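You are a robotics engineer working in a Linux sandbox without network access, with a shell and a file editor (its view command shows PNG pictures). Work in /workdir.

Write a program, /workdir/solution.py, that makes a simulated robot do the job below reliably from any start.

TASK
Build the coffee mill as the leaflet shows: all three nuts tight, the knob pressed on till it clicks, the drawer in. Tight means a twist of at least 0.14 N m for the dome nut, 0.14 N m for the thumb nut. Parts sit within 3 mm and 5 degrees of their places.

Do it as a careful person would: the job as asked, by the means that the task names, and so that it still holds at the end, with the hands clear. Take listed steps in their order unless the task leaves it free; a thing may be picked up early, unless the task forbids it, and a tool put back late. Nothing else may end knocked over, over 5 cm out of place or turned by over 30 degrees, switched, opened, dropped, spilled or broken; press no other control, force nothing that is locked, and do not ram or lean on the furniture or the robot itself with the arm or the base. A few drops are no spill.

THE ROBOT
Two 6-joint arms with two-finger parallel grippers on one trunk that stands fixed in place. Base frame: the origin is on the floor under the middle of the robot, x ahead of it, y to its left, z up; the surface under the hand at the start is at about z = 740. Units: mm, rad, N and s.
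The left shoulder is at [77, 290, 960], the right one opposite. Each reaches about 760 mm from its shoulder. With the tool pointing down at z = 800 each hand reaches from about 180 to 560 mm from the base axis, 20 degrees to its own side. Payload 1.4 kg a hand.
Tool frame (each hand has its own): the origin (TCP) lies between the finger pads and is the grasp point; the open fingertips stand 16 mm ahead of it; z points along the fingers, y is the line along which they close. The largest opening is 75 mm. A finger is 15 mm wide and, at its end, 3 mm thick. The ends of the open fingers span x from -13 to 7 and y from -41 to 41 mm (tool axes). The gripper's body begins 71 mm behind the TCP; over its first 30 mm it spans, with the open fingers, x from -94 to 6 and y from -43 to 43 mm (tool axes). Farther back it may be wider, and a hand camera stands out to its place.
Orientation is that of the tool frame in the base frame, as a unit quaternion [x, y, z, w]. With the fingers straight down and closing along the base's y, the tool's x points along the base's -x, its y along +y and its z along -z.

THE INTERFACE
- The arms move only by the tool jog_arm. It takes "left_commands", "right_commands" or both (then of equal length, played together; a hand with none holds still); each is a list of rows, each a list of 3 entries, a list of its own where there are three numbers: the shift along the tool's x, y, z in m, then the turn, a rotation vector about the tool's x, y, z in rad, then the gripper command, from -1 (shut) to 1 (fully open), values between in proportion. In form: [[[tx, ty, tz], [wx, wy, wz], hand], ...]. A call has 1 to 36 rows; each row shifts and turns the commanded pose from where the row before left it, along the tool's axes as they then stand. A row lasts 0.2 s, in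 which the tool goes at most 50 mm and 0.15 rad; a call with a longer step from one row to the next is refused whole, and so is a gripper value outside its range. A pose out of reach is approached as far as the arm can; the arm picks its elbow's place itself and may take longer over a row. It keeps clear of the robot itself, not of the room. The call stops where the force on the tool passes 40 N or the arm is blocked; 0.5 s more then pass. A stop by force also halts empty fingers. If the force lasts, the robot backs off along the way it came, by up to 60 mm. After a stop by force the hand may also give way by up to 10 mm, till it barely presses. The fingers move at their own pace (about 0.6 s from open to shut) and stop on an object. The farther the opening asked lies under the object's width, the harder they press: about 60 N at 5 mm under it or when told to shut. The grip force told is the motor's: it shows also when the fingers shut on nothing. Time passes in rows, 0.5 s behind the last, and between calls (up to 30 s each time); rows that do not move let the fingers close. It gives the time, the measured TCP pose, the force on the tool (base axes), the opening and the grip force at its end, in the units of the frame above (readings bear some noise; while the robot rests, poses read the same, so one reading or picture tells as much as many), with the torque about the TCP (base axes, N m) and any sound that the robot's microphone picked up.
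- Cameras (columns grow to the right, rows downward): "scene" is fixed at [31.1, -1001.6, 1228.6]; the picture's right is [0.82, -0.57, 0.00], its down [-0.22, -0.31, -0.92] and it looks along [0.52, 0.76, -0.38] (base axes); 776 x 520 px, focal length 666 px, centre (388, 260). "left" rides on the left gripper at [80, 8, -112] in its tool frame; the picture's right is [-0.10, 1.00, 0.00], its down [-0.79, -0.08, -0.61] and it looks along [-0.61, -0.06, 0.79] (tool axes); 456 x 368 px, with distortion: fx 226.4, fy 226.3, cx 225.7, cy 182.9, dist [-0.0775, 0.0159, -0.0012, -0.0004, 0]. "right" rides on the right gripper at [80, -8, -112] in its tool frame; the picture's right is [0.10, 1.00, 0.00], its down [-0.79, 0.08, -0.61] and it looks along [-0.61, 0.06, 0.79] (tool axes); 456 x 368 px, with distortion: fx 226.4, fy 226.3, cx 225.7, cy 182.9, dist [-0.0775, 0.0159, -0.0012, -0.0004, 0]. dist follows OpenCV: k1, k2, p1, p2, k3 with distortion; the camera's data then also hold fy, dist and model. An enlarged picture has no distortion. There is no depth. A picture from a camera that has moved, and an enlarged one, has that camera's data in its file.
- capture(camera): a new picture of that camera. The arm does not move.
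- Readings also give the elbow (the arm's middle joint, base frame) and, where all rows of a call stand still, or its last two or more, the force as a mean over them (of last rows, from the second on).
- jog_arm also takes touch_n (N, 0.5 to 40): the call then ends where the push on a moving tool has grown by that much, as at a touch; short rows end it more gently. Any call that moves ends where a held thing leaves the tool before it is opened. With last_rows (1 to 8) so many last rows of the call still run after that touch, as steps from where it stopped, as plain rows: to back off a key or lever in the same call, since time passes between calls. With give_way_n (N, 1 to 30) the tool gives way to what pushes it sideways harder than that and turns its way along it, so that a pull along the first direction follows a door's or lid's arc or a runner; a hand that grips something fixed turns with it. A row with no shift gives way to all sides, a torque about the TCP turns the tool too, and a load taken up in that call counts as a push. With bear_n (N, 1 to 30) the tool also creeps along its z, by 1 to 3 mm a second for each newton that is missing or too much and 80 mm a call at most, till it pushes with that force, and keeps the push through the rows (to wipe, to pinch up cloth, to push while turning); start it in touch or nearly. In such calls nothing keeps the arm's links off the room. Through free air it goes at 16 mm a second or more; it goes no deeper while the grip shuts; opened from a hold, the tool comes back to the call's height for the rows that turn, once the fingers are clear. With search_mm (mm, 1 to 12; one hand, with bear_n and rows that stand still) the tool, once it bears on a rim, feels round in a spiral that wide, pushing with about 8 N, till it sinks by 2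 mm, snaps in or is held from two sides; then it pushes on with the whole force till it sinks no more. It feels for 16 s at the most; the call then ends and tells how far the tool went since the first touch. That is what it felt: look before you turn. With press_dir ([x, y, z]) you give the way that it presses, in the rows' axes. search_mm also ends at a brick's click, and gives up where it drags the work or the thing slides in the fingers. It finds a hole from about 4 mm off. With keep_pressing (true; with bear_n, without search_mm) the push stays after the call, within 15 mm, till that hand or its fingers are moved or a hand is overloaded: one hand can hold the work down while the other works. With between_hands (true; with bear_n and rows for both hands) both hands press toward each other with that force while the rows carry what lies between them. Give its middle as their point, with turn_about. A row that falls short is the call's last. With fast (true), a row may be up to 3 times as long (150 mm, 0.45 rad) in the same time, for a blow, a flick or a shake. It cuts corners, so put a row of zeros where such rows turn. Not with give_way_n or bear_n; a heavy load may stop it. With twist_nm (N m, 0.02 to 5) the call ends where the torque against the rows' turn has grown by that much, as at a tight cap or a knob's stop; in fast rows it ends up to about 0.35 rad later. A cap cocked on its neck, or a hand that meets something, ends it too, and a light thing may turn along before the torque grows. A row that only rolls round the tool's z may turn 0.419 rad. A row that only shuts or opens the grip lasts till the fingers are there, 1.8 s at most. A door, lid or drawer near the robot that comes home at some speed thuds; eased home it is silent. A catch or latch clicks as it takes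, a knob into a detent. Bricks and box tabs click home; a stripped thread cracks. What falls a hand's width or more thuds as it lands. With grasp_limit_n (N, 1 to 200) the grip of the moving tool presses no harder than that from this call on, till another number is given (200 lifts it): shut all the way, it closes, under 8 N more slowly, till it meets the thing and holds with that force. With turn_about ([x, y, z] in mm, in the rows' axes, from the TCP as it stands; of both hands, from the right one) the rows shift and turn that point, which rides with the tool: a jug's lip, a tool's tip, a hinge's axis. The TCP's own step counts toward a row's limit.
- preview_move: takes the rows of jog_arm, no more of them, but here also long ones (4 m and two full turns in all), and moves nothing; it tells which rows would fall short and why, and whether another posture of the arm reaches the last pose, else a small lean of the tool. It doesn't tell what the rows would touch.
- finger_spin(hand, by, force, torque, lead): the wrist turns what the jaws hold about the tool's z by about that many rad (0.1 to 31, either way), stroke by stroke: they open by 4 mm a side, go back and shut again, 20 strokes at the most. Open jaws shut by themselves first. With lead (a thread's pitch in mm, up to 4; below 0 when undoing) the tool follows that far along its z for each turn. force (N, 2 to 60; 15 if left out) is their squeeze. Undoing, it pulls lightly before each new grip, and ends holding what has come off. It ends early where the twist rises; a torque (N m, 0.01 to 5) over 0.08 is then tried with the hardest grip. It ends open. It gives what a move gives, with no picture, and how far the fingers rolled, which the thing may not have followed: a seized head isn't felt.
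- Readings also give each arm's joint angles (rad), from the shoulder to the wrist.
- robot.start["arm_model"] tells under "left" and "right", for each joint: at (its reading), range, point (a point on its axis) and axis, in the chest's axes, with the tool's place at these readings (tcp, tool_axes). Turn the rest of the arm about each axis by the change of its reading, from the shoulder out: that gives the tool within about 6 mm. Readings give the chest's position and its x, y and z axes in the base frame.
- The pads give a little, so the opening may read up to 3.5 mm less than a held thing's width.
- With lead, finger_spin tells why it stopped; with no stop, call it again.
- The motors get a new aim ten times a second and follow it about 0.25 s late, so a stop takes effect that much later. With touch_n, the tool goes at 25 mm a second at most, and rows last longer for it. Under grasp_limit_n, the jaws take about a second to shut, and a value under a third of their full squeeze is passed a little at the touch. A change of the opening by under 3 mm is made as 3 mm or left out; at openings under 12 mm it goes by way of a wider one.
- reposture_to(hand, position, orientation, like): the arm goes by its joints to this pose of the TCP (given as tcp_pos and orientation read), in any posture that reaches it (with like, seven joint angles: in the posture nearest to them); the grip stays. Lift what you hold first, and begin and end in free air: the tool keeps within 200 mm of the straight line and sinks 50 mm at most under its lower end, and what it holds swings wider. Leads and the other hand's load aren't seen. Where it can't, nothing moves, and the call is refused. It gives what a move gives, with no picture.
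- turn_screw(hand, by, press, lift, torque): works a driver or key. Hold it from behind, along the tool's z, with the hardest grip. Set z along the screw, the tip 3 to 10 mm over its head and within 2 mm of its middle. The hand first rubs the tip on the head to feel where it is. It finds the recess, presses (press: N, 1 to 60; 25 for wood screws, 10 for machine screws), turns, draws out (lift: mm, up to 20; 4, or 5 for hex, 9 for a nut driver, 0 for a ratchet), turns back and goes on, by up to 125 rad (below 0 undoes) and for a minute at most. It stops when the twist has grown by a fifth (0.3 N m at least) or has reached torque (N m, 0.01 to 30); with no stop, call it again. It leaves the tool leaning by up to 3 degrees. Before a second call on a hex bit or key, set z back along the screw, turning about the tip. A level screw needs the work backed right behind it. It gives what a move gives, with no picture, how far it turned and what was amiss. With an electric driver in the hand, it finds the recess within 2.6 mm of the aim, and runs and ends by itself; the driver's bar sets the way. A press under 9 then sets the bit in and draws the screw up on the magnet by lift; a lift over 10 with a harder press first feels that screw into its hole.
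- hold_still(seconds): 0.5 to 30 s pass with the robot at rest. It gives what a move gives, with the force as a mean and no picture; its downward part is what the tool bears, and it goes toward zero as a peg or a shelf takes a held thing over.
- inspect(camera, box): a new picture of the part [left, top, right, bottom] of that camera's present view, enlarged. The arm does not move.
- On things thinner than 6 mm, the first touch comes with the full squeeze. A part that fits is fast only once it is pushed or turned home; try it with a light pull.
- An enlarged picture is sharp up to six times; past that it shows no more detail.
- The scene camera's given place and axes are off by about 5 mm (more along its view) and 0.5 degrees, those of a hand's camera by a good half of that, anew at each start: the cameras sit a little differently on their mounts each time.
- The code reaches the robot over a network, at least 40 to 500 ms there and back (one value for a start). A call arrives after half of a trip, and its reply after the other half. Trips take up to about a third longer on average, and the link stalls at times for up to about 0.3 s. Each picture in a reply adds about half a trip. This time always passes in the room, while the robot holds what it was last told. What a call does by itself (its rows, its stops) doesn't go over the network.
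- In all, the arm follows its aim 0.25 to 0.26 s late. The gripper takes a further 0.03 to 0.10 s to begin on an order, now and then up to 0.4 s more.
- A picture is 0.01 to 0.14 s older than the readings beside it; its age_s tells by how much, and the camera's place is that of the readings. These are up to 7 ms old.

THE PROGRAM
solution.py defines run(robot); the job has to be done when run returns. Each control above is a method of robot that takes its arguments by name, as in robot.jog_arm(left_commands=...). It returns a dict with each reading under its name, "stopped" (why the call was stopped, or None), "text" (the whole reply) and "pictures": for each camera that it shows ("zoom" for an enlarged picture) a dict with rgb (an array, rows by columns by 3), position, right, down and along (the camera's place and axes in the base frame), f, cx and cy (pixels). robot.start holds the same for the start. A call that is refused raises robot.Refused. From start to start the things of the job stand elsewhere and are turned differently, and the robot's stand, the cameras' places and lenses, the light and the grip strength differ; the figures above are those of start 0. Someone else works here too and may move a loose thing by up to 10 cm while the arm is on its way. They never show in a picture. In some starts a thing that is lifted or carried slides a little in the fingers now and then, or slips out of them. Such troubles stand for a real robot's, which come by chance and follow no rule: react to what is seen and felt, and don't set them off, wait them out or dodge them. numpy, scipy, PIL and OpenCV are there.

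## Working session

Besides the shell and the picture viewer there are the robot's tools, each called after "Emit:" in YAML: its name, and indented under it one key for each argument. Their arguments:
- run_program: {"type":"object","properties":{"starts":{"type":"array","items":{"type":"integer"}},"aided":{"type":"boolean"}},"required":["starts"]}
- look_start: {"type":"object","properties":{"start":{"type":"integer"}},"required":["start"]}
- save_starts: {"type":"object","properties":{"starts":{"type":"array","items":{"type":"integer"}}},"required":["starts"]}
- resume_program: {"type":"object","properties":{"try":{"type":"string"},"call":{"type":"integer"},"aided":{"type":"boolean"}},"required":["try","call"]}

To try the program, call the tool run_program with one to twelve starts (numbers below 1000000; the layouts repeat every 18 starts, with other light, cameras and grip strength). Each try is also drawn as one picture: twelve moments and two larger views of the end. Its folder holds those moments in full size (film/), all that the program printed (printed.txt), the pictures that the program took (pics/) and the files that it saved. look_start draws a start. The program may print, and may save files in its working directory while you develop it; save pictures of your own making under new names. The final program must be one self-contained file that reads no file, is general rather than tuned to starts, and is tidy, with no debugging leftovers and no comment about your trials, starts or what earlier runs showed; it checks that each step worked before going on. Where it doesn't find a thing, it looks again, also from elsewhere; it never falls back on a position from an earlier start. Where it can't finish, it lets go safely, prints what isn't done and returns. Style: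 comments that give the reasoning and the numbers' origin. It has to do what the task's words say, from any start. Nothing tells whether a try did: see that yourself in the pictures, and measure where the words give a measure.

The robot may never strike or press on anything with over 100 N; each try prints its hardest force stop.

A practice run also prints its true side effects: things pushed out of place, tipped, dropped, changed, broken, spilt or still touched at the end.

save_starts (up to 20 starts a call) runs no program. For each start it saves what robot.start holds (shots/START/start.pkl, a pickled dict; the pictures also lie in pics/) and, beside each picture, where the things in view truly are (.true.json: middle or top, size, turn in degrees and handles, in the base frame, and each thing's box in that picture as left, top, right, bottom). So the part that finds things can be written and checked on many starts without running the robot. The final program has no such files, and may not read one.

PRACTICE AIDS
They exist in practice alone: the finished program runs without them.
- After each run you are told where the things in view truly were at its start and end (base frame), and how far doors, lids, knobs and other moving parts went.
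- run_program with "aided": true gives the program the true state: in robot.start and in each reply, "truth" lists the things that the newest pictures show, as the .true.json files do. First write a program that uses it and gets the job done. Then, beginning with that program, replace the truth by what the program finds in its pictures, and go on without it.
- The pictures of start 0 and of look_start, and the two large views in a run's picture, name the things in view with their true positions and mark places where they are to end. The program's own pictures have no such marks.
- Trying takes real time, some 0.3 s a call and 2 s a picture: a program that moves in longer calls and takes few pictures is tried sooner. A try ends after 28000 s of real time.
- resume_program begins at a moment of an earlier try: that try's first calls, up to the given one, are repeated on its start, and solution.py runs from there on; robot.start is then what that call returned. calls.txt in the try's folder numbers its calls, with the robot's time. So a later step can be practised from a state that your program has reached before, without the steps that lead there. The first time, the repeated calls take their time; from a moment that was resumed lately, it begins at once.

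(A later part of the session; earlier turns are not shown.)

Emit:
run_program:
  starts: [74,76,79,81,82,83,84,85,88,89,80,86]
  aided: true

```text
start 74: the program ran to its end; ended at 1927 s after 1245 calls; force stops 1, the hardest at 40 N; side effects: none; picture: runs/047_start74/film.png
truly, at the start (base frame, mm): mill box middle [601.0, 15.0, 792.0], turned 105.0 degrees; burr spindle middle [350.0, 292.0, 749.0], turned -92.0 degrees; ring burr middle [380.0, -67.0, 756.0], turned -103.0 degrees; mill hopper middle [741.0, 306.0, 771.0], turned 90.0 degrees; hopper lid middle [354.0, 407.0, 748.0], turned -41.0 degrees; spacer sleeve middle [363.0, 238.0, 746.0], turned -30.0 degrees; grind setting ring middle [475.0, 153.0, 744.0], turned -32.0 degrees; mill crank middle [414.0, -347.0, 752.0], turned -112.0 degrees; grounds drawer middle [530.0, -181.0, 760.0], turned -160.0 degrees; thumb nut middle [551.0, 297.0, 746.0], turned -124.0 degrees; thumb nut middle [444.0, -62.0, 746.0], turned -41.0 degrees; dome nut middle [409.0, 188.0, 749.0], turned 125.0 degrees; crank knob middle [405.0, 85.0, 753.0], turned 123.0 degrees
truly, at the end (base frame, mm): mill box middle [363.0, 118.0, 792.0], turned -167.0 degrees; ring burr middle [362.0, 117.0, 824.0], turned -91.0 degrees; mill hopper middle [363.0, 117.0, 860.0], turned 58.0 degrees; hopper lid middle [363.0, 118.0, 881.0], turned -163.0 degrees; spacer sleeve middle [363.0, 117.0, 897.0], turned -34.0 degrees; grind setting ring middle [363.0, 117.0, 907.0], turned -131.0 degrees; mill crank middle [321.0, 108.0, 922.0], turned -167.0 degrees; grounds drawer middle [358.0, 143.0, 772.0], turned -167.0 degrees; thumb nut middle [322.0, 53.0, 842.0], turned 58.0 degrees;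 thumb nut middle [403.0, 182.0, 842.0], turned 59.0 degrees; dome nut middle [362.0, 117.0, 928.0], turned 36.0 degrees; crank knob middle [280.0, 98.0, 938.0], turned 78.0 degrees

start 76: the program ran to its end; ended at 754 s after 379 calls; force stops 0; side effects: none; picture: runs/047_start76/film.png
truly, at the start (base frame, mm): mill box middle [602.0, 110.0, 792.0], turned 65.0 degrees; burr spindle middle [244.0, 343.0, 749.0], turned 170.0 degrees; ring burr middle [350.0, -82.0, 756.0], turned 112.0 degrees; mill hopper middle [619.0, 350.0, 771.0], turned 17.0 degrees; hopper lid middle [402.0, 364.0, 748.0], turned -83.0 degrees; spacer sleeve middle [290.0, 194.0, 746.0], turned 2.0 degrees; grind setting ring middle [361.0, 269.0, 744.0], turned -31.0 degrees; mill crank middle [313.0, -201.0, 752.0], turned -25.0 degrees; grounds drawer middle [516.0, -74.0, 760.0], turned -81.0 degrees; thumb nut middle [451.0, 44.0, 746.0], turned 125.0 degrees; thumb nut middle [265.0, 77.0, 746.0], turned 8.0 degrees; dome nut middle [404.0, -6.0, 749.0], turned 144.0 degrees; crank knob middle [319.0, -4.0, 753.0], turned 34.0 degrees
truly, at the end (base frame, mm): mill box middle [392.0, 187.0, 814.0], turned 167.0 degrees; burr spindle middle [244.0, 343.0, 749.0], turned 170.0 degrees; ring burr middle [350.0, -82.0, 756.0], turned 112.0 degrees; mill hopper middle [619.0, 350.0, 771.0], turned 17.0 degrees; hopper lid middle [402.0, 364.0, 748.0], turned -83.0 degrees; spacer sleeve middle [336.0, 568.0, 746.0], turned 76.0 degrees; grind setting ring middle [394.0, 479.0, 744.0], turned -2.0 degrees; mill crank middle [313.0, -201.0, 752.0], turned -25.0 degrees; grounds drawer middle [516.0, -74.0, 760.0], turned -81.0 degrees; thumb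 nut middle [481.0, 299.0, 746.0], turned -146.0 degrees; thumb nut middle [265.0, 77.0, 746.0], turned 8.0 degrees; dome nut middle [404.0, -6.0, 749.0], turned 144.0 degrees; crank knob middle [319.0, -4.0, 753.0], turned 34.0 degrees
Trying again: the box is not where it should be.
Trying again: the box was not found.
Trying again: the box was not found.
Trying again: the box was not found.
Trying again: the box was not found.
Trying again: the box was not found.

start 79: the program ran to its end; ended at 2113 s after 1320 calls; force stops 0; side effects: none; picture: runs/047_start79/film.png
truly, at the start (base frame, mm): mill box middle [542.0, 114.0, 792.0], turned -156.0 degrees; burr spindle middle [321.0, 416.0, 749.0], turned 124.0 degrees; ring burr middle [317.0, 269.0, 756.0], turned 11.0 degrees; mill hopper middle [566.0, 450.0, 771.0], turned 81.0 degrees; hopper lid middle [363.0, 526.0, 748.0], turned 166.0 degrees; spacer sleeve middle [488.0, 302.0, 746.0], turned 36.0 degrees; grind setting ring middle [374.0, -39.0, 744.0], turned 65.0 degrees; mill crank middle [412.0, -155.0, 752.0], turned 141.0 degrees; grounds drawer middle [569.0, -87.0, 760.0], turned -93.0 degrees; thumb nut middle [382.0, 119.0, 746.0], turned 59.0 degrees; thumb nut middle [337.0, 132.0, 746.0], turned 69.0 degrees; dome nut middle [302.0, -209.0, 749.0], turned 65.0 degrees; crank knob middle [389.0, -268.0, 753.0], turned 171.0 degrees
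truly, at the end (base frame, mm): mill box middle [366.0, 127.0, 792.0], turned -164.0 degrees; ring burr middle [366.0, 127.0, 824.0], turned 73.0 degrees; mill hopper middle [367.0, 127.0, 860.0], turned 61.0 degrees; hopper lid middle [367.0, 128.0, 881.0], turned 89.0 degrees; mill crank middle [324.0, 116.0, 923.0], turned -164.0 degrees; grounds drawer middle [359.0, 152.0, 772.0], turned -164.0 degrees; thumb nut middle [403.0, 194.0, 842.0], turned -132.0 degrees; thumb nut middle [329.0, 60.0, 842.0], turned 24.0 degrees; crank knob middle [283.0, 105.0, 938.0], turned 76.0 degrees
Trying again: the lid is not where it should be.

start 81: the program ran to its end; ended at 1984 s after 1223 calls; force stops 0; side effects: none; picture: runs/047_start81/film.png
truly, at the start (base frame, mm): mill box middle [644.0, 21.0, 792.0], turned 60.0 degrees; burr spindle middle [745.0, 171.0, 749.0], turned 121.0 degrees; ring burr middle [629.0, 277.0, 756.0], turned -1.0 degrees; mill hopper middle [686.0, 459.0, 771.0], turned 18.0 degrees; hopper lid middle [407.0, 436.0, 748.0], turned -27.0 degrees; spacer sleeve middle [517.0, 371.0, 746.0], turned -56.0 degrees; grind setting ring middle [453.0, 20.0, 744.0], turned 29.0 degrees; mill crank middle [383.0, -221.0, 752.0], turned 130.0 degrees; grounds drawer middle [569.0, -205.0, 760.0], turned 28.0 degrees; thumb nut middle [539.0, 160.0, 746.0], turned -68.0 degrees; thumb nut middle [536.0, 275.0, 746.0], turned 48.0 degrees; dome nut middle [370.0, -24.0, 749.0], turned -156.0 degrees; crank knob middle [408.0, -351.0, 753.0], turned 46.0 degrees
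truly, at the end (base frame, mm): mill box middle [401.0, 195.0, 792.0], turned -152.0 degrees; ring burr middle [401.0, 194.0, 824.0], turned -5.0 degrees; mill hopper middle [402.0, 195.0, 860.0], turned -107.0 degrees; hopper lid middle [402.0, 194.0, 881.0], turned 1.0 degrees; grind setting ring middle [401.0, 194.0, 907.0], turned -80.0 degrees; mill crank middle [364.0, 174.0, 922.0], turned -151.0 degrees; grounds drawer middle [388.0, 218.0, 772.0], turned -152.0 degrees; thumb nut middle [423.0, 268.0, 842.0], turned 161.0 degrees; thumb nut middle [379.0, 122.0, 842.0], turned 45.0 degrees; dome nut middle [401.0, 195.0, 928.0], turned -174.0 degrees; crank knob middle [326.0, 154.0, 938.0], turned 143.0 degrees

start 82: the program ran to its end; ended at 2192 s after 1294 calls; force stops 0; side effects: none; picture: runs/047_start82/film.png
truly, at the start (base frame, mm): mill box middle [579.0, -114.0, 792.0], turned -174.0 degrees; burr spindle middle [516.0, 275.0, 749.0], turned -142.0 degrees; ring burr middle [363.0, 195.0, 756.0], turned 38.0 degrees; mill hopper middle [689.0, 303.0, 771.0], turned 132.0 degrees; hopper lid middle [480.0, 90.0, 748.0], turned -8.0 degrees; spacer sleeve middle [376.0, -207.0, 746.0], turned 8.0 degrees; grind setting ring middle [451.0, -124.0, 744.0], turned -109.0 degrees; mill crank middle [453.0, -441.0, 752.0], turned -114.0 degrees; grounds drawer middle [514.0, -289.0, 760.0], turned -94.0 degrees; thumb nut middle [374.0, 0.0, 746.0], turned 28.0 degrees; thumb nut middle [353.0, -414.0, 746.0], turned 137.0 degrees; dome nut middle [337.0, -272.0, 749.0], turned -149.0 degrees; crank knob middle [642.0, -372.0, 753.0], turned 11.0 degrees
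truly, at the end (base frame, mm): mill box middle [400.0, 162.0, 792.0], turned -157.0 degrees; mill hopper middle [400.0, 162.0, 860.0], turned 67.0 degrees; hopper lid middle [400.0, 163.0, 881.0], turned -14.0 degrees; spacer sleeve middle [399.0, 162.0, 897.0], turned 23.0 degrees; grind setting ring middle [399.0, 162.0, 907.0], turned 134.0 degrees; mill crank middle [359.0, 146.0, 922.0], turned -159.0 degrees; grounds drawer middle [426.0, -59.0, 760.0], turned -150.0 degrees; thumb nut middle [371.0, 91.0, 842.0], turned -13.0 degrees; thumb nut middle [428.0, 233.0, 842.0], turned -23.0 degrees; dome nut middle [398.0, 162.0, 928.0], turned 133.0 degrees; crank knob middle [319.0, 131.0, 937.0], turned 108.0 degrees

start 83: the program ran to its end; ended at 1557 s after 736 calls; force stops 0; side effects: none; picture: runs/047_start83/film.png
truly, at the start (base frame, mm): mill box middle [581.0, 56.0, 792.0], turned 13.0 degrees; burr spindle middle [760.0, 137.0, 749.0], turned 113.0 degrees; ring burr middle [430.0, 56.0, 756.0], turned -103.0 degrees; mill hopper middle [524.0, 422.0, 771.0], turned 80.0 degrees; hopper lid middle [358.0, 327.0, 748.0], turned 13.0 degrees; spacer sleeve middle [382.0, -131.0, 746.0], turned -79.0 degrees; grind setting ring middle [310.0, 223.0, 744.0], turned -52.0 degrees; mill crank middle [351.0, -244.0, 752.0], turned -96.0 degrees; grounds drawer middle [494.0, -323.0, 760.0], turned -3.0 degrees; thumb nut middle [290.0, -93.0, 746.0], turned 135.0 degrees; thumb nut middle [523.0, 269.0, 746.0], turned -81.0 degrees; dome nut middle [361.0, 112.0, 749.0], turned 3.0 degrees; crank knob middle [505.0, -116.0, 753.0], turned 118.0 degrees
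truly, at the end (base frame, mm): mill box middle [366.0, 128.0, 792.0], turned -164.0 degrees; burr spindle middle [621.0, 33.0, 749.0], turned 38.0 degrees; ring burr middle [332.0, 564.0, 756.0], turned 17.0 degrees; mill hopper middle [524.0, 422.0, 771.0], turned 80.0 degrees; hopper lid middle [358.0, 327.0, 748.0], turned 13.0 degrees; spacer sleeve middle [382.0, -131.0, 746.0], turned -79.0 degrees; grind setting ring middle [390.0, 475.0, 744.0], turned -7.0 degrees; mill crank middle [351.0, -244.0, 752.0], turned -96.0 degrees; grounds drawer middle [494.0, -323.0, 760.0], turned -3.0 degrees; thumb nut middle [290.0, -93.0, 746.0], turned 135.0 degrees; thumb nut middle [523.0, 269.0, 746.0], turned -81.0 degrees; dome nut middle [451.0, 295.0, 749.0], turned 31.0 degrees; crank knob middle [505.0, -116.0, 753.0], turned 118.0 degrees
Trying again: a pose is out of the left arm's reach.
Trying again: no grasp was found for the spindle.
Trying again: no grasp was found for the spindle.
Trying again: no grasp was found for the spindle.
Trying again: no grasp was found for the spindle.
Trying again: no grasp was found for the spindle.
Trying again: no grasp was found for the drawer.
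Trying again: no grasp was found for the drawer.
Trying again: no grasp was found for the drawer.
Trying again: no grasp was found for the drawer.
Trying again: no grasp was found for the drawer.
Trying again: no grasp was found for the drawer.

start 84: the program ran to its end; ended at 2194 s after 1271 calls; force stops 0; side effects: none; picture: runs/047_start84/film.png
truly, at the start (base frame, mm): mill box middle [552.0, -41.0, 792.0], turned 14.0 degrees; burr spindle middle [314.0, 52.0, 749.0], turned -89.0 degrees; ring burr middle [383.0, 237.0, 756.0], turned 90.0 degrees; mill hopper middle [548.0, 456.0, 771.0], turned -99.0 degrees; hopper lid middle [344.0, 369.0, 748.0], turned 48.0 degrees; spacer sleeve middle [290.0, 153.0, 746.0], turned -62.0 degrees; grind setting ring middle [516.0, 135.0, 744.0], turned -162.0 degrees; mill crank middle [230.0, -144.0, 752.0], turned -69.0 degrees; grounds drawer middle [443.0, -254.0, 760.0], turned 79.0 degrees; thumb nut middle [401.0, 125.0, 746.0], turned 65.0 degrees; thumb nut middle [481.0, 260.0, 746.0], turned 37.0 degrees; dome nut middle [319.0, -311.0, 749.0], turned -150.0 degrees; crank knob middle [293.0, -7.0, 753.0], turned -63.0 degrees
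truly, at the end (base frame, mm): mill box middle [356.0, 143.0, 792.0], turned -164.0 degrees; ring burr middle [356.0, 142.0, 824.0], turned 133.0 degrees; mill hopper middle [356.0, 143.0, 860.0], turned -119.0 degrees; hopper lid middle [356.0, 144.0, 881.0], turned 5.0 degrees; grind setting ring middle [355.0, 142.0, 907.0], turned 110.0 degrees; mill crank middle [314.0, 131.0, 922.0], turned -164.0 degrees; grounds drawer middle [349.0, 168.0, 772.0], turned -164.0 degrees; thumb nut middle [319.0, 76.0, 842.0], turned -32.0 degrees; thumb nut middle [392.0, 210.0, 842.0], turned 33.0 degrees; dome nut middle [355.0, 142.0, 928.0], turned -6.0 degrees; crank knob middle [273.0, 119.0, 937.0], turned 75.0 degrees
Trying again: the lid is not where it should be.

start 85: the program ran to its end; ended at 2306 s after 1214 calls; force stops 0; side effects: none; picture: runs/047_start85/film.png
truly, at the start (base frame, mm): mill box middle [568.0, -30.0, 792.0], turned -101.0 degrees; burr spindle middle [357.0, -178.0, 749.0], turned 141.0 degrees; ring burr middle [431.0, 400.0, 756.0], turned -162.0 degrees; mill hopper middle [661.0, 186.0, 771.0], turned 178.0 degrees; hopper lid middle [436.0, 153.0, 748.0], turned -4.0 degrees; spacer sleeve middle [339.0, -6.0, 746.0], turned -1.0 degrees; grind setting ring middle [389.0, -6.0, 744.0], turned 74.0 degrees; mill crank middle [244.0, -203.0, 752.0], turned 51.0 degrees; grounds drawer middle [493.0, -358.0, 760.0], turned -137.0 degrees; thumb nut middle [275.0, 138.0, 746.0], turned -47.0 degrees; thumb nut middle [440.0, -212.0, 746.0], turned -87.0 degrees; dome nut middle [578.0, -150.0, 749.0], turned 67.0 degrees; crank knob middle [328.0, -394.0, 753.0], turned -146.0 degrees
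truly, at the end (base frame, mm): mill box middle [335.0, 79.0, 792.0], turned -174.0 degrees; mill hopper middle [336.0, 79.0, 860.0], turned 50.0 degrees; hopper lid middle [336.0, 79.0, 881.0], turned -29.0 degrees; grind setting ring middle [334.0, 78.0, 907.0], turned 48.0 degrees; mill crank middle [292.0, 82.0, 922.0], turned 176.0 degrees; grounds drawer middle [493.0, -358.0, 760.0], turned -137.0 degrees; thumb nut middle [384.0, 138.0, 842.0], turned 59.0 degrees; thumb nut middle [287.0, 20.0, 842.0], turned -123.0 degrees; dome nut middle [334.0, 78.0, 928.0], turned -27.0 degrees; crank knob middle [273.0, -90.0, 753.0], turned -95.0 degrees
Trying again: the thumb nut is not where it should be.

start 88: the program ran to its end; ended at 2211 s after 1254 calls; force stops 0; side effects: none; picture: runs/047_start88/film.png
truly, at the start (base frame, mm): mill box middle [577.0, 100.0, 792.0], turned 33.0 degrees; burr spindle middle [483.0, 558.0, 749.0], turned 94.0 degrees; ring burr middle [457.0, 369.0, 756.0], turned 1.0 degrees; mill hopper middle [676.0, 346.0, 771.0], turned -88.0 degrees; hopper lid middle [330.0, 482.0, 748.0], turned 140.0 degrees; spacer sleeve middle [273.0, 278.0, 746.0], turned 26.0 degrees; grind setting ring middle [334.0, 155.0, 744.0], turned 67.0 degrees; mill crank middle [353.0, 345.0, 752.0], turned 75.0 degrees; grounds drawer middle [446.0, -158.0, 760.0], turned 29.0 degrees; thumb nut middle [416.0, 167.0, 746.0], turned 137.0 degrees; thumb nut middle [366.0, 47.0, 746.0], turned 96.0 degrees; dome nut middle [480.0, 262.0, 749.0], turned -174.0 degrees; crank knob middle [300.0, -110.0, 753.0], turned 169.0 degrees
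truly, at the end (base frame, mm): mill box middle [363.0, 128.0, 792.0], turned -165.0 degrees; ring burr middle [363.0, 127.0, 824.0], turned 1.0 degrees; mill hopper middle [364.0, 128.0, 860.0], turned -120.0 degrees; hopper lid middle [363.0, 128.0, 881.0], turned 79.0 degrees; spacer sleeve middle [363.0, 128.0, 897.0], turned -63.0 degrees; grind setting ring middle [363.0, 128.0, 907.0], turned 24.0 degrees; mill crank middle [322.0, 116.0, 922.0], turned -164.0 degrees; grounds drawer middle [421.0, 419.0, 760.0], turned 120.0 degrees; thumb nut middle [325.0, 62.0, 842.0], turned 8.0 degrees; dome nut middle [363.0, 128.0, 928.0], turned 83.0 degrees; crank knob middle [281.0, 104.0, 938.0], turned 102.0 degrees
Trying again: the dome nut is not down on the crank.

start 89: the program ran to its end; ended at 2243 s after 1264 calls; force stops 0; side effects: none; picture: runs/047_start89/film.png
truly, at the start (base frame, mm): mill box middle [527.0, 75.0, 792.0], turned -86.0 degrees; burr spindle middle [412.0, 286.0, 749.0], turned 142.0 degrees; ring burr middle [353.0, -77.0, 756.0], turned 83.0 degrees; mill hopper middle [579.0, 451.0, 771.0], turned 147.0 degrees; hopper lid middle [393.0, 457.0, 748.0], turned -2.0 degrees; spacer sleeve middle [683.0, 302.0, 746.0], turned -149.0 degrees; grind setting ring middle [699.0, 118.0, 744.0], turned -44.0 degrees; mill crank middle [373.0, 125.0, 752.0], turned -141.0 degrees; grounds drawer middle [523.0, -197.0, 760.0], turned -98.0 degrees; thumb nut middle [498.0, 234.0, 746.0], turned 88.0 degrees; thumb nut middle [612.0, 202.0, 746.0], turned 149.0 degrees; dome nut middle [319.0, -6.0, 749.0], turned -94.0 degrees; crank knob middle [346.0, -250.0, 753.0], turned 171.0 degrees
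truly, at the end (base frame, mm): mill box middle [371.0, 131.0, 792.0], turned -163.0 degrees; ring burr middle [370.0, 130.0, 824.0], turned 116.0 degrees; mill hopper middle [371.0, 130.0, 860.0], turned 62.0 degrees; hopper lid middle [371.0, 131.0, 881.0], turned -62.0 degrees; spacer sleeve middle [371.0, 130.0, 897.0], turned 151.0 degrees; grind setting ring middle [370.0, 129.0, 907.0], turned -104.0 degrees; mill crank middle [329.0, 117.0, 922.0], turned -163.0 degrees; grounds drawer middle [353.0, 194.0, 772.0], turned -164.0 degrees; thumb nut middle [335.0, 63.0, 842.0], turned 14.0 degrees; thumb nut middle [407.0, 198.0, 842.0], turned -103.0 degrees; dome nut middle [370.0, 130.0, 928.0], turned -140.0 degrees; crank knob middle [288.0, 105.0, 937.0], turned 80.0 degrees

start 80: the program ran to its end; ended at 2274 s after 1269 calls; force stops 0; side effects: none; picture: runs/047_start80/film.png
truly, at the start (base frame, mm): mill box middle [523.0, -102.0, 792.0], turned -94.0 degrees; burr spindle middle [677.0, 122.0, 749.0], turned -51.0 degrees; ring burr middle [318.0, -104.0, 756.0], turned 34.0 degrees; mill hopper middle [630.0, 299.0, 771.0], turned -81.0 degrees; hopper lid middle [506.0, 116.0, 748.0], turned -93.0 degrees; spacer sleeve middle [317.0, 21.0, 746.0], turned 52.0 degrees; grind setting ring middle [626.0, 24.0, 744.0], turned 127.0 degrees; mill crank middle [316.0, -266.0, 752.0], turned 75.0 degrees; grounds drawer middle [511.0, -454.0, 760.0], turned -61.0 degrees; thumb nut middle [424.0, 10.0, 746.0], turned -73.0 degrees; thumb nut middle [384.0, 120.0, 746.0], turned -173.0 degrees; dome nut middle [373.0, -227.0, 749.0], turned -163.0 degrees; crank knob middle [451.0, -263.0, 753.0], turned -8.0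 degrees
truly, at the end (base frame, mm): mill box middle [364.0, 129.0, 792.0], turned -165.0 degrees; ring burr middle [364.0, 130.0, 824.0], turned 32.0 degrees; mill hopper middle [365.0, 129.0, 860.0], turned -120.0 degrees; hopper lid middle [365.0, 130.0, 881.0], turned 178.0 degrees; grind setting ring middle [364.0, 129.0, 907.0], turned 66.0 degrees; mill crank middle [323.0, 117.0, 922.0], turned -165.0 degrees; grounds drawer middle [356.0, 154.0, 772.0], turned -165.0 degrees; thumb nut middle [402.0, 196.0, 842.0], turned -43.0 degrees; thumb nut middle [326.0, 63.0, 842.0], turned 125.0 degrees; dome nut middle [364.0, 129.0, 928.0], turned 83.0 degrees; crank knob middle [282.0, 106.0, 938.0], turned 63.0 degrees

start 86: the program ran to its end; ended at 1775 s after 862 calls; force stops 0; side effects: none; picture: runs/047_start86/film.png
truly, at the start (base frame, mm): mill box middle [669.0, 71.0, 792.0], turned -83.0 degrees; burr spindle middle [488.0, 178.0, 749.0], turned 119.0 degrees; ring burr middle [464.0, 37.0, 756.0], turned 33.0 degrees; mill hopper middle [764.0, 335.0, 771.0], turned -33.0 degrees; hopper lid middle [387.0, 351.0, 748.0], turned -26.0 degrees; spacer sleeve middle [421.0, 262.0, 746.0], turned -163.0 degrees; grind setting ring middle [479.0, 309.0, 744.0], turned -85.0 degrees; mill crank middle [622.0, -372.0, 752.0], turned 96.0 degrees; grounds drawer middle [596.0, -187.0, 760.0], turned -91.0 degrees; thumb nut middle [390.0, 200.0, 746.0], turned -144.0 degrees; thumb nut middle [458.0, -112.0, 746.0], turned 169.0 degrees; dome nut middle [368.0, 255.0, 749.0], turned 99.0 degrees; crank knob middle [482.0, -422.0, 753.0], turned 96.0 degrees
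truly, at the end (base frame, mm): mill box middle [398.0, 161.0, 792.0], turned -158.0 degrees; burr spindle middle [398.0, 160.0, 858.0], turned -5.0 degrees; ring burr middle [397.0, 159.0, 824.0], turned 5.0 degrees; mill hopper middle [802.0, 399.0, 771.0], turned -53.0 degrees; hopper lid middle [387.0, 351.0, 748.0], turned -26.0 degrees; spacer sleeve middle [454.0, 421.0, 746.0], turned -145.0 degrees; grind setting ring middle [479.0, 309.0, 744.0], turned -85.0 degrees; mill crank middle [622.0, -372.0, 752.0], turned 96.0 degrees; grounds drawer middle [596.0, -187.0, 760.0], turned -91.0 degrees; thumb nut middle [458.0, -112.0, 746.0], turned 169.0 degrees; dome nut middle [396.0, 479.0, 749.0], turned 143.0 degrees; crank knob middle [482.0, -422.0, 753.0], turned 96.0 degrees
Trying again: the hopper is not where it should be.
Trying again: no grasp was found for the hopper.
Trying again: no grasp was found for the hopper.
Trying again: no grasp was found for the hopper.
Trying again: no grasp was found for the hopper.
Trying again: no grasp was found for the hopper.
Trying again: no grasp was found for the drawer.
Trying again: no grasp was found for the drawer.
Trying again: no grasp was found for the drawer.
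Trying again: no grasp was found for the drawer.
Trying again: no grasp was found for the drawer.
Trying again: no grasp was found for the drawer.
```

```bash
cd /workdir; for d in runs/047_*; do echo "--- $d"; grep -e '!!' -e '== end' -e '== turn' $d/out.txt | cut -c1-200; grep checkpoint $d/out.txt | tail -1; done
```

```text
--- runs/047_start74
== end 1926.5
== checkpoint closing of the drawer: call 1242 t=1919.9 cpu=164
--- runs/047_start76
[131 252s] !! TROUBLE the box is not where it should be @ set_box>haul>find_again>miss | 
[181 336s] !! TROUBLE the box was not found @ set_box>part | 
[230 434s] !! TROUBLE the box was not found @ set_box>part | 
[279 535s] !! TROUBLE the box was not found @ set_box>part | 
[328 632s] !! TROUBLE the box was not found @ set_box>part | 
[377 733s] !! TROUBLE the box was not found @ set_box>part | 
!! GAVE UP box
== end 754.3
--- runs/047_start79
[582 963s] !! TROUBLE the lid is not where it should be @ <lambda>>see_to>set_lid>over_spindle>bring>fetch>pick>take>find_again>miss | 
== end 2113.1
== checkpoint closing of the drawer: call 1317 t=2106.1 cpu=178
--- runs/047_start80
== end 2273.8
== checkpoint closing of the drawer: call 1266 t=2266.7 cpu=162
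--- runs/047_start81
== end 1984.1
== checkpoint closing of the drawer: call 1220 t=1977.6 cpu=167
--- runs/047_start82
!! CAP
== end 2191.9
== checkpoint knob: call 1274 t=2146.7 cpu=151
--- runs/047_start83
[194 355s] !! TROUBLE a pose is out of the left arm's reach @ <lambda>>see_to>set_spindle>bring>fetch>pick>settle>angles | 
[250 454s] !! TROUBLE no grasp was found for the spindle @ <lambda>>see_to>set_spindle>bring>fetch | 
[301 581s] !! TROUBLE no grasp was found for the spindle @ <lambda>>see_to>set_spindle>bring>fetch | 
[350 669s] !! TROUBLE no grasp was found for the spindle @ <lambda>>see_to>set_spindle>bring>fetch | 
[398 771s] !! TROUBLE no grasp was found for the spindle @ <lambda>>see_to>set_spindle>bring>fetch | 
[446 868s] !! TROUBLE no grasp was found for the spindle @ <lambda>>see_to>set_spindle>bring>fetch | 
!! GAVE UP spindle
[494 973s] !! TROUBLE no grasp was found for the drawer @ set_drawer>fetch | 
[542 1082s] !! TROUBLE no grasp was found for the drawer @ set_drawer>fetch | 
[590 1193s] !! TROUBLE no grasp was found for the drawer @ set_drawer>fetch | 
[638 1303s] !! TROUBLE no grasp was found for the drawer @ set_drawer>fetch | 
[686 1412s] !! TROUBLE no grasp was found for the drawer @ set_drawer>fetch | 
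[734 1523s] !! TROUBLE no grasp was found for the drawer @ set_drawer>fetch | 
!! GAVE UP drawer
== end 1557.3
== checkpoint box: call 158 t=295.3 cpu=61
--- runs/047_start84
[619 1102s] !! TROUBLE the lid is not where it should be @ <lambda>>see_to>set_lid>over_spindle>bring>fetch>pick>take>find_again>miss | 
== end 2194.0
== checkpoint closing of the drawer: call 1268 t=2187.0 cpu=186
--- runs/047_start85
[54 127s] !! TROUBLE the thumb nut is not where it should be @ set_box>move_aside>pick>take>find_again>miss | 
!! CAP
== end 2305.8
== checkpoint dome nut: call 1184 t=2226.1 cpu=186
--- runs/047_start86
[320 548s] !! TROUBLE the hopper is not where it should be @ <lambda>>see_to>set_hopper>over_spindle>bring>fetch>pick>take>find_again>miss | 
[369 639s] !! TROUBLE no grasp was found for the hopper @ <lambda>>see_to>set_hopper>over_spindle>bring>fetch | 
[418 753s] !! TROUBLE no grasp was found for the hopper @ <lambda>>see_to>set_hopper>over_spindle>bring>fetch | 
[467 858s] !! TROUBLE no grasp was found for the hopper @ <lambda>>see_to>set_hopper>over_spindle>bring>fetch | 
[516 961s] !! TROUBLE no grasp was found for the hopper @ <lambda>>see_to>set_hopper>over_spindle>bring>fetch | 
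[565 1064s] !! TROUBLE no grasp was found for the hopper @ <lambda>>see_to>set_hopper>over_spindle>bring>fetch | 
!! GAVE UP hopper
[614 1170s] !! TROUBLE no grasp was found for the drawer @ set_drawer>fetch | 
[663 1284s] !! TROUBLE no grasp was found for the drawer @ set_drawer>fetch | 
[712 1396s] !! TROUBLE no grasp was found for the drawer @ set_drawer>fetch | 
[761 1512s] !! TROUBLE no grasp was found for the drawer @ set_drawer>fetch | 
[810 1626s] !! TROUBLE no grasp was found for the drawer @ set_drawer>fetch | 
[859 1740s] !! TROUBLE no grasp was found for the drawer @ set_drawer>fetch | 
!! GAVE UP drawer
== end 1774.8
== checkpoint ring burr: call 316 t=536.9 cpu=75
--- runs/047_start88
[1025 1798s] !! TROUBLE the dome nut is not down on the crank @ set_dome_nut | 
!! CAP
== end 2211.3
== checkpoint knob: call 1225 t=2147.3 cpu=163
--- runs/047_start89
!! CAP
== end 2243.0
== checkpoint drawer: call 1259 t=2227.2 cpu=163
```

```bash
cd /workdir; cat src/68_seats.py src/70_job.py src/72_mill.py
```

```text
# ---------------------------------------------------------------------------------------------
# The finished mill: heights over the table
# ---------------------------------------------------------------------------------------------

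SEATS = {"spindle": 50.5, "ring burr": 67.2, "hopper": TOP, "thumb nut": 96.0, "lid": 133.2,
         "sleeve": 151.2, "setting ring": 163.3, "crank": 171.3, "dome nut": 179.3, "knob": 179.3}
SPINDLE_TOP = 185.0
STUD_TOP = 104.0
SHOULDERS = 16.0                    # under its tip the spindle steps out twice within so many mm
BOSS = 32.5                         # where the hopper's bore begins, over its foot
LID_BORE = 2.5                      # and the lid's
THREADED = {"hopper": BOSS, "lid": LID_BORE, "sleeve": 0, "setting ring": 0}    # these slide on the spindle


def seats_of(name, count=24, yaw=0.0):
    return pose(SEATS[name] * EZ, rot(EZ * yaw)) @ turns(count)


PITCH = 1.0                         # mm a turn, of all three threads
LOOSE = 36                          # an opening that clears a nut by 7 mm a side
NUT_WIDTHS = (17.0, 20.6)           # as the jaws read it, over flats or corners; the crank's hub is wider
TIGHT = 0.36                        # N m: twice what is asked, as the reading is good to 0.05 or so
PIN_LENGTH = 16.0

STEADY = [Grasp("crank", (*PIN, 0), 11, 180 + aside, lean, 5.8, 13, abs(aside - 15) / 90 + (75 - lean) / 12)
          for aside in range(-45, 76, 15) for lean in (55, 65, 70, 75)]
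# At this lean the wrist stands straight over the fingertips, so pressing doesn't bend it.
PRESS = Grasp("knob", AXIS, 22, 0, 10, 30, turn=(0, 0, 0))


# ---------------------------------------------------------------------------------------------
# The job
# ---------------------------------------------------------------------------------------------

class Job(Hands):
    """The leaflet's steps. The left hand builds; the right one passes things, watches and holds."""

    clicked = False                 # whether the knob was heard to snap on

    def part(self, name):
        """The loose part of that name; the one that is fitted, if none is loose."""
        things = [thing for thing in self.stock if thing.name == name]
        thing = min(things, key=lambda thing: (thing.seat is not None, thing.T is None))
        if thing.T is None:
            if thing.fallen and name in ("ring burr", *THREADED):       # then it may be on the spindle
                thing.seat = pose(SEATS[name] * EZ)
            raise Trouble(f"the {name} was not found")
        return thing

    # Step 1. The box stands too far out for a hand to turn the nuts, so it is drawn nearer.

    def sites(self):
        """Near enough to spin the nuts from straight above, with both studs equally far away, and
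        within the right hand's reach as well. Each comes with its cost."""
        for reach, bearing in product(range(310, 411, 10), np.radians(range(-50, 11, 3))):
            site = upright(*(self.left.chain.base + reach * heading(bearing))[:2], TABLE, bearing - 3 * np.pi / 4)
            if self.eyes.map.inside(apply(site, block(74, 74, [0]))).min() > 0:
                yield max(reach - 365, 0) / 8 + abs(reach - 350) / 20 + abs(site[1, 3] - 135) / 20, site

    def plan_lane(self, sites):
        """Choose the box's way, round the stand; gives the loose things that lie in it."""
        box, options = self.part("box"), []
        outlines = {thing: thinned(apply(thing.T, thing.shape.wire) * [1, 1, 0], 8)
                    for thing in self.bench.things if thing is not box}
        for (cost, site), detour in product(sites, [(0, 0, 0), (-70, 0, 0), (-130, 0, 0), (-70, -40, 0)]):
            lane = lane_to(box.T, detour, site)
            crowd = [thing for thing, points in outlines.items() if thing.name != "stand" and (
                crowding(lane, points, 12) or beside(lane[-1:], points).min() < 0.7 * self.ELBOW_ROOM)]
            for stand in self.bench.named("stand"):     # it is screwed down; the drawer must pass it too
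                cost += crowding(np.array([*lane, site @ pose(-150 * EY)]), outlines[stand], 20) ** 2 / 20
            options.append((cost + len(crowd) + norm(detour) / 200, lane, crowd))
        if not options:
            raise Trouble("there is no room for the mill within reach")
        _, self.lane, crowd = min(options, key=first)
        return crowd

    def longest_haul(self):
        """The arm and grasp that take the box farthest along its lane, and the poses on the way."""
        hauls = [(1, None, None, None)]
        for (arm, grasp), (cost, _) in self.picks(self.part("box")).items():
            tools = self.lane @ grasp.T
            fine = [arm.chain.margin(q) > 0.1 and TRUNK.gap(np.eye(4), gripper(grasp.opening, True), tool) > 15
                    for q, tool in zip(arm.chain.solve(tools), tools)]
            count = np.argmin(fine + [False])
            hauls.append((count - min(3 * cost, count / 2), arm, grasp, self.lane[:count]))
        _, arm, grasp, way = max(hauls, key=first)
        if arm is None:
            raise Trouble("no grasp was found for the box")
        return arm, grasp, way

    def haul(self, box, arm, grasp, way):
        """Slide the box along; bearing part of its weight eases the pull on the soft wrist."""
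        if self.take(arm, box, grasp):
            arm.bear(0.4 * WEIGHT["box"])
            path = [arm.angles(T @ inv(arm.hold), 0.0) for T in way]
            stopped = arm.follow(arm.sweep_to(path, 0.3), free=False)
            self.note("hauled", arm, way[-1] @ inv(arm.hold), stopped)
            # The soft arm stays some centimetres behind, so it is sent on by as much.
            lag = change_between(arm.T, way[-1] @ inv(arm.hold)) * [1, 1, 0, 0, 0, 1]
            beyond = nudged(way[-1] @ inv(arm.hold), lag)
            if not stopped and norm(lag) < 40 and arm.reaches(beyond):
                arm.follow(arm.sweep_to([arm.angles(beyond)], 0.2), free=False)
                self.note("hauled", arm, way[-1] @ inv(arm.hold))
            arm.play([arm.q], False)        # take the strain out before the fingers open
            self.release(arm)
            self.rise(arm, 70)
            box.T = upright(*box.T[:2, 3], TABLE, yaw_of(box.T))
            self.find_again(box, [self.eyes.look(arm)])

    def set_box(self):
        box = self.part("box")
        crowd = self.plan_lane(list(self.sites()))
        site = self.lane[-1]
        self.note("site", site, [thing.name for thing in crowd])
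        slack = 15                  # mm off the site that will do; more with each haul
        for _ in range(16):
            # What is easiest to take goes first, and makes room for the rest.
            if not any(map(self.move_aside, sorted(crowd, key=lambda thing: -beside(self.lane[:1], thing.middle[None])))):
                if any(crowding(self.lane, apply(thing.T, thing.shape.knots), 2) for thing in crowd):
                    raise Trouble("no room could be made for the box")
                if norm(change_between(site, box.T) * [1, 1, 0, 0, 0, 120]) < slack:
                    self.lane = box.T[None]
                    return
                self.haul(box, *self.longest_haul())
                slack += 5
            crowd = self.plan_lane([(0, site)])
        raise Trouble("the box could not be brought within reach")

    # Measuring the mill

    def two_views(self, watcher, points):
        """Enlarged pictures of the points from the left hand and from the watching one."""
        wides = [(arm, self.eyes.look(arm)) for arm in (self.left, watcher) if arm]
        self.note("located", [wide.located for _, wide in wides])
        self.carry(self.left)
        return [self.close_up(arm, wide, points) for arm, wide in wides if wide.located or arm is self.left]

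    def find_mill(self, watcher):
        box = self.part("box")
        if self.refit(box, self.two_views(watcher, apply(box.T, box.shape.knots)), STANDING, 6) < SEEN:
            self.miss(box)
        for thing in self.bench.things:
            if thing.seat is not None:
                thing.T = box.T @ thing.seat

    def look_over(self, point, watched=True):
        """Bring the empty left hand's camera nearly over a point of the mill; gives the watcher."""
        arm = self.left
        outward = np.arctan2(*(point - arm.chain.base)[1::-1])
        arm.opening = Arm.OPEN
        tools = [pose(point + 35 * heading(outward) + rise * EZ, hand_axes(outward, lean))
                 for rise in (40, 70, 100, 130) for lean in (0, 0.1, 0.2, 0.3, 0.45)]
        # So high up, the wrist can't always bend straight down.
        self.go(arm, next((T for T in tools if arm.reaches(T) and min(self.bench.headroom(arm, [T])) > 10), tools[-1]))
        watcher = self.watch(arm, point, []) if watched else None
        self.find_mill(watcher)
        return watcher

    def fitted(self, thing):
        thing.seat = inv(self.part("box").T) @ thing.T

    def spindle_tip(self, views=()):
        """The spindle's pin stays in its bearing, but it may lean."""
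        spindle = self.part("spindle")
        if views:
            self.refit(spindle, views, np.eye(6)[:, 3:5] * 0.02, 5)
            self.fitted(spindle)
        return apply(spindle.T, (0, 0, SPINDLE_TOP - SEATS["spindle"]))

    def sits_right(self, thing, watcher):
        """See whether a part that was left on the mill is where it belongs."""
        box, name = self.part("box"), thing.name
        place = apply(self.part("crank").T, (*PIN, 0)) if name == "knob" else box.T[:3, 3]
        askew = wrap(yaw_of(thing.T) - yaw_of(box.T) - np.pi / 4, np.pi) if name == "hopper" else 0
        goal = upright(*place[:2], TABLE + SEATS[name], yaw_of(thing.T) - askew)
        if name == "crank":
            self.find_crank(watcher)
        else:
            starts = [thing.T] + [shifted(goal, rise * EZ) for rise in (0, 8, 16)]
            views = self.two_views(watcher, np.vstack([apply(T, thing.shape.knots) for T in starts]))
            if self.refit(thing, views, np.diag([1, 1, 2, 0.02, 0.02, 0.02]), 4, starts=starts) < SEEN:
                self.miss(thing)
        self.fitted(thing)
        off = change_between(goal, thing.T)
        self.note("left", inv(goal) @ thing.T, thing.seat)
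        # The crank hangs down until its nut is on, and the knob stands proud until it has clicked.
        high, slant = {"crank": (5.5, 25), "knob": (6, 10)}.get(name, (2.5, 6))
        thing.home = norm(off[:2]) < 4 and abs(off[2]) < high and norm(off[3:5]) < np.radians(slant)
        return thing.home

    def see_to(self, name, put_on):
        """Put a part on, unless it is on already and sits right."""
        thing = self.part(name)
        if thing.seat is None or not self.sits_right(thing, self.look_over(thing.middle)):
            put_on(name)

    # Fitting a part

    def bring(self, thing, seats, rise, grasps=None):
        """Fetch a part and hold it a little more than rise over one of its seats on the box.

        Gives its goal there, and the hand that watches."""
        box, arm = self.part("box"), self.left
        _, goal = self.fetch(thing, box.T @ seats, (rise + 8) * EZ, [arm], grasps)
        seat = inv(box.T) @ goal
        self.go(arm, self.over(goal, rise + 12))
        watcher = self.watch(arm, goal[:3, 3] + rise * EZ, [thing])
        self.find_mill(watcher)
        return box.T @ seat, watcher

    def over(self, goal, rise):
        """The left tool's pose that has the held part so high over the goal."""
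        return shifted(goal, rise * EZ) @ inv(self.left.hold)

    def measure(self, watcher, *points):
        """See how the part sits in the fingers; gives the views, which also show the points."""
        arm = self.left
        views = self.two_views(watcher, np.vstack([apply(arm.held.T, arm.held.shape.knots), *points]))
        self.check_hold(arm, views)
        return views

    def line_up(self, goal, rise, mouth=0.0, turn=0.02):
        arm = self.left
        self.slide(arm, self.over(goal, rise + 5), 40, free=False)
        self.eyes.look(arm)
        arm.settle(self.over(goal, rise + 2.5), 0.7, apply(arm.hold, (0, 0, mouth)), turn)
        self.note("before", arm, self.over(goal, rise))

    def enter(self, goal, watcher, rise, depth, mouth=0.0, turn=0.02, twist=0.0):
        """Lower the held part through a narrow place, which it meets so high over the goal.

        Where it sticks, a light push may let a chamfer guide it. Else it is lifted a little and
        tried again round about; one that only fits at the right turn also turned by steps of twist."""
        arm = self.left
        self.line_up(goal, rise, mouth, turn)
        for k in range(12):
            aim = nudged(goal, np.r_[0.6 * np.sqrt(max(k - 1, 0)) * heading(2.4 * k), twist * (k // 2) * (-1) ** k * EZ])
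            if k % 3 == 1:
                self.measure(watcher)
            point, inside = apply(arm.hold, (0, 0, mouth)), self.over(aim, rise - depth)
            if k:
                arm.settle(shifted(inside, ((arm.T - inside)[2, 3] + 3) * EZ), 0.6, point, turn)
            if not arm.creep(inside, point, 1.3 * turn) and not twist:
                arm.bear(arm.load - 4)
                arm.bear(arm.load + 4)
            self.carry(arm)
            if (apply(arm.T, point) - apply(inside, point))[2] < 1.2:
                return self.note("inside", arm, inside, k)
            self.note("stuck", arm, inside)
        raise Trouble(f"the {arm.held.name} does not go in")

    def set_home(self, goal, watcher, clear, *narrow, **how):
        """Lower the held part through its last narrow place and press it onto its seat. Then leave
        it there, rise clear of the mill, and see that it sits right."""
        arm, thing, weight = self.left, self.left.held, self.left.load
        for _ in range(2):
            self.enter(goal, watcher, *narrow, **how)
            self.slide(arm, self.over(goal, 0), 30, free=False)
            arm.bear(-4)
            self.note("pressed", arm, self.over(goal, 0))
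            self.measure(watcher)
            self.note("seat", inv(goal) @ thing.T)
            if thing.T[2, 3] - goal[2, 3] < (6 if thing.name == "knob" else 2):
                break
            arm.bear(weight)
        self.release(arm)
        self.fitted(thing)
        self.rise(arm, clear + 8)
        if not self.sits_right(thing, watcher):
            raise Trouble(f"the {thing.name} does not sit right")

    def set_spindle(self, name):
        clear = TOP - SEATS[name] + 5
        goal, watcher = self.bring(self.part(name), seats_of(name), clear)
        self.measure(watcher)
        self.set_home(goal, watcher, clear + 12, 7, 5)      # the pin is 7 mm long

    def over_spindle(self, name, seats, grasps=None):
        """Bring a part over the spindle's tip; gives its goal, that goal in line with the tip, and the watcher."""
        clear = SPINDLE_TOP - SEATS[name]
        goal, watcher = self.bring(self.part(name), seats, clear, grasps)
        tip = self.spindle_tip(self.measure(watcher, self.spindle_tip() - 25 * EZ))
        return goal, shifted(goal, (tip - goal[:3, 3]) * [1, 1, 0]), watcher

    def set_burr(self, name):
        goal, in_line, watcher = self.over_spindle(name, seats_of(name))
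        clear = SPINDLE_TOP - SEATS[name]
        self.slide(self.left, self.over(in_line, clear + 5))
        self.slide(self.left, self.over(in_line, clear - 35))
        self.set_home(goal, watcher, clear, TOP - SEATS[name], 5)

    def set_hopper(self, name):
        goal, in_line, watcher = self.over_spindle(name, seats_of(name, 2, np.pi / 4))
        clear, box = SPINDLE_TOP - SEATS[name], self.part("box")
        self.enter(in_line, watcher, clear - BOSS, SHOULDERS, BOSS)
        # Its holes leave the studs 0.7 mm all round, so both are measured again from close by.
        self.slide(self.left, self.over(goal, STUD_TOP - TOP + 10), 40, free=False)
        seat = inv(box.T) @ goal
        self.find_mill(watcher)
        self.measure(watcher)
        self.set_home(box.T @ seat, watcher, clear, STUD_TOP - TOP, 4, turn=0.007, twist=0.008)

    def set_lid(self, name):
        _, in_line, watcher = self.over_spindle(name, seats_of(name))
        clear = SPINDLE_TOP - SEATS[name]
        self.slide(self.left, self.over(in_line, clear + 5))
        # Its bore is wide for the spindle, but narrow for the hopper's boss, on which the sleeve sits.
        self.set_home(in_line, watcher, clear, SEATS["sleeve"] - SEATS[name] - LID_BORE, 6, LID_BORE)

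    def slip_on(self, name):
        _, in_line, watcher = self.over_spindle(name, seats_of(name))
        clear = SPINDLE_TOP - SEATS[name]
        self.set_home(in_line, watcher, clear, clear, SHOULDERS)
```

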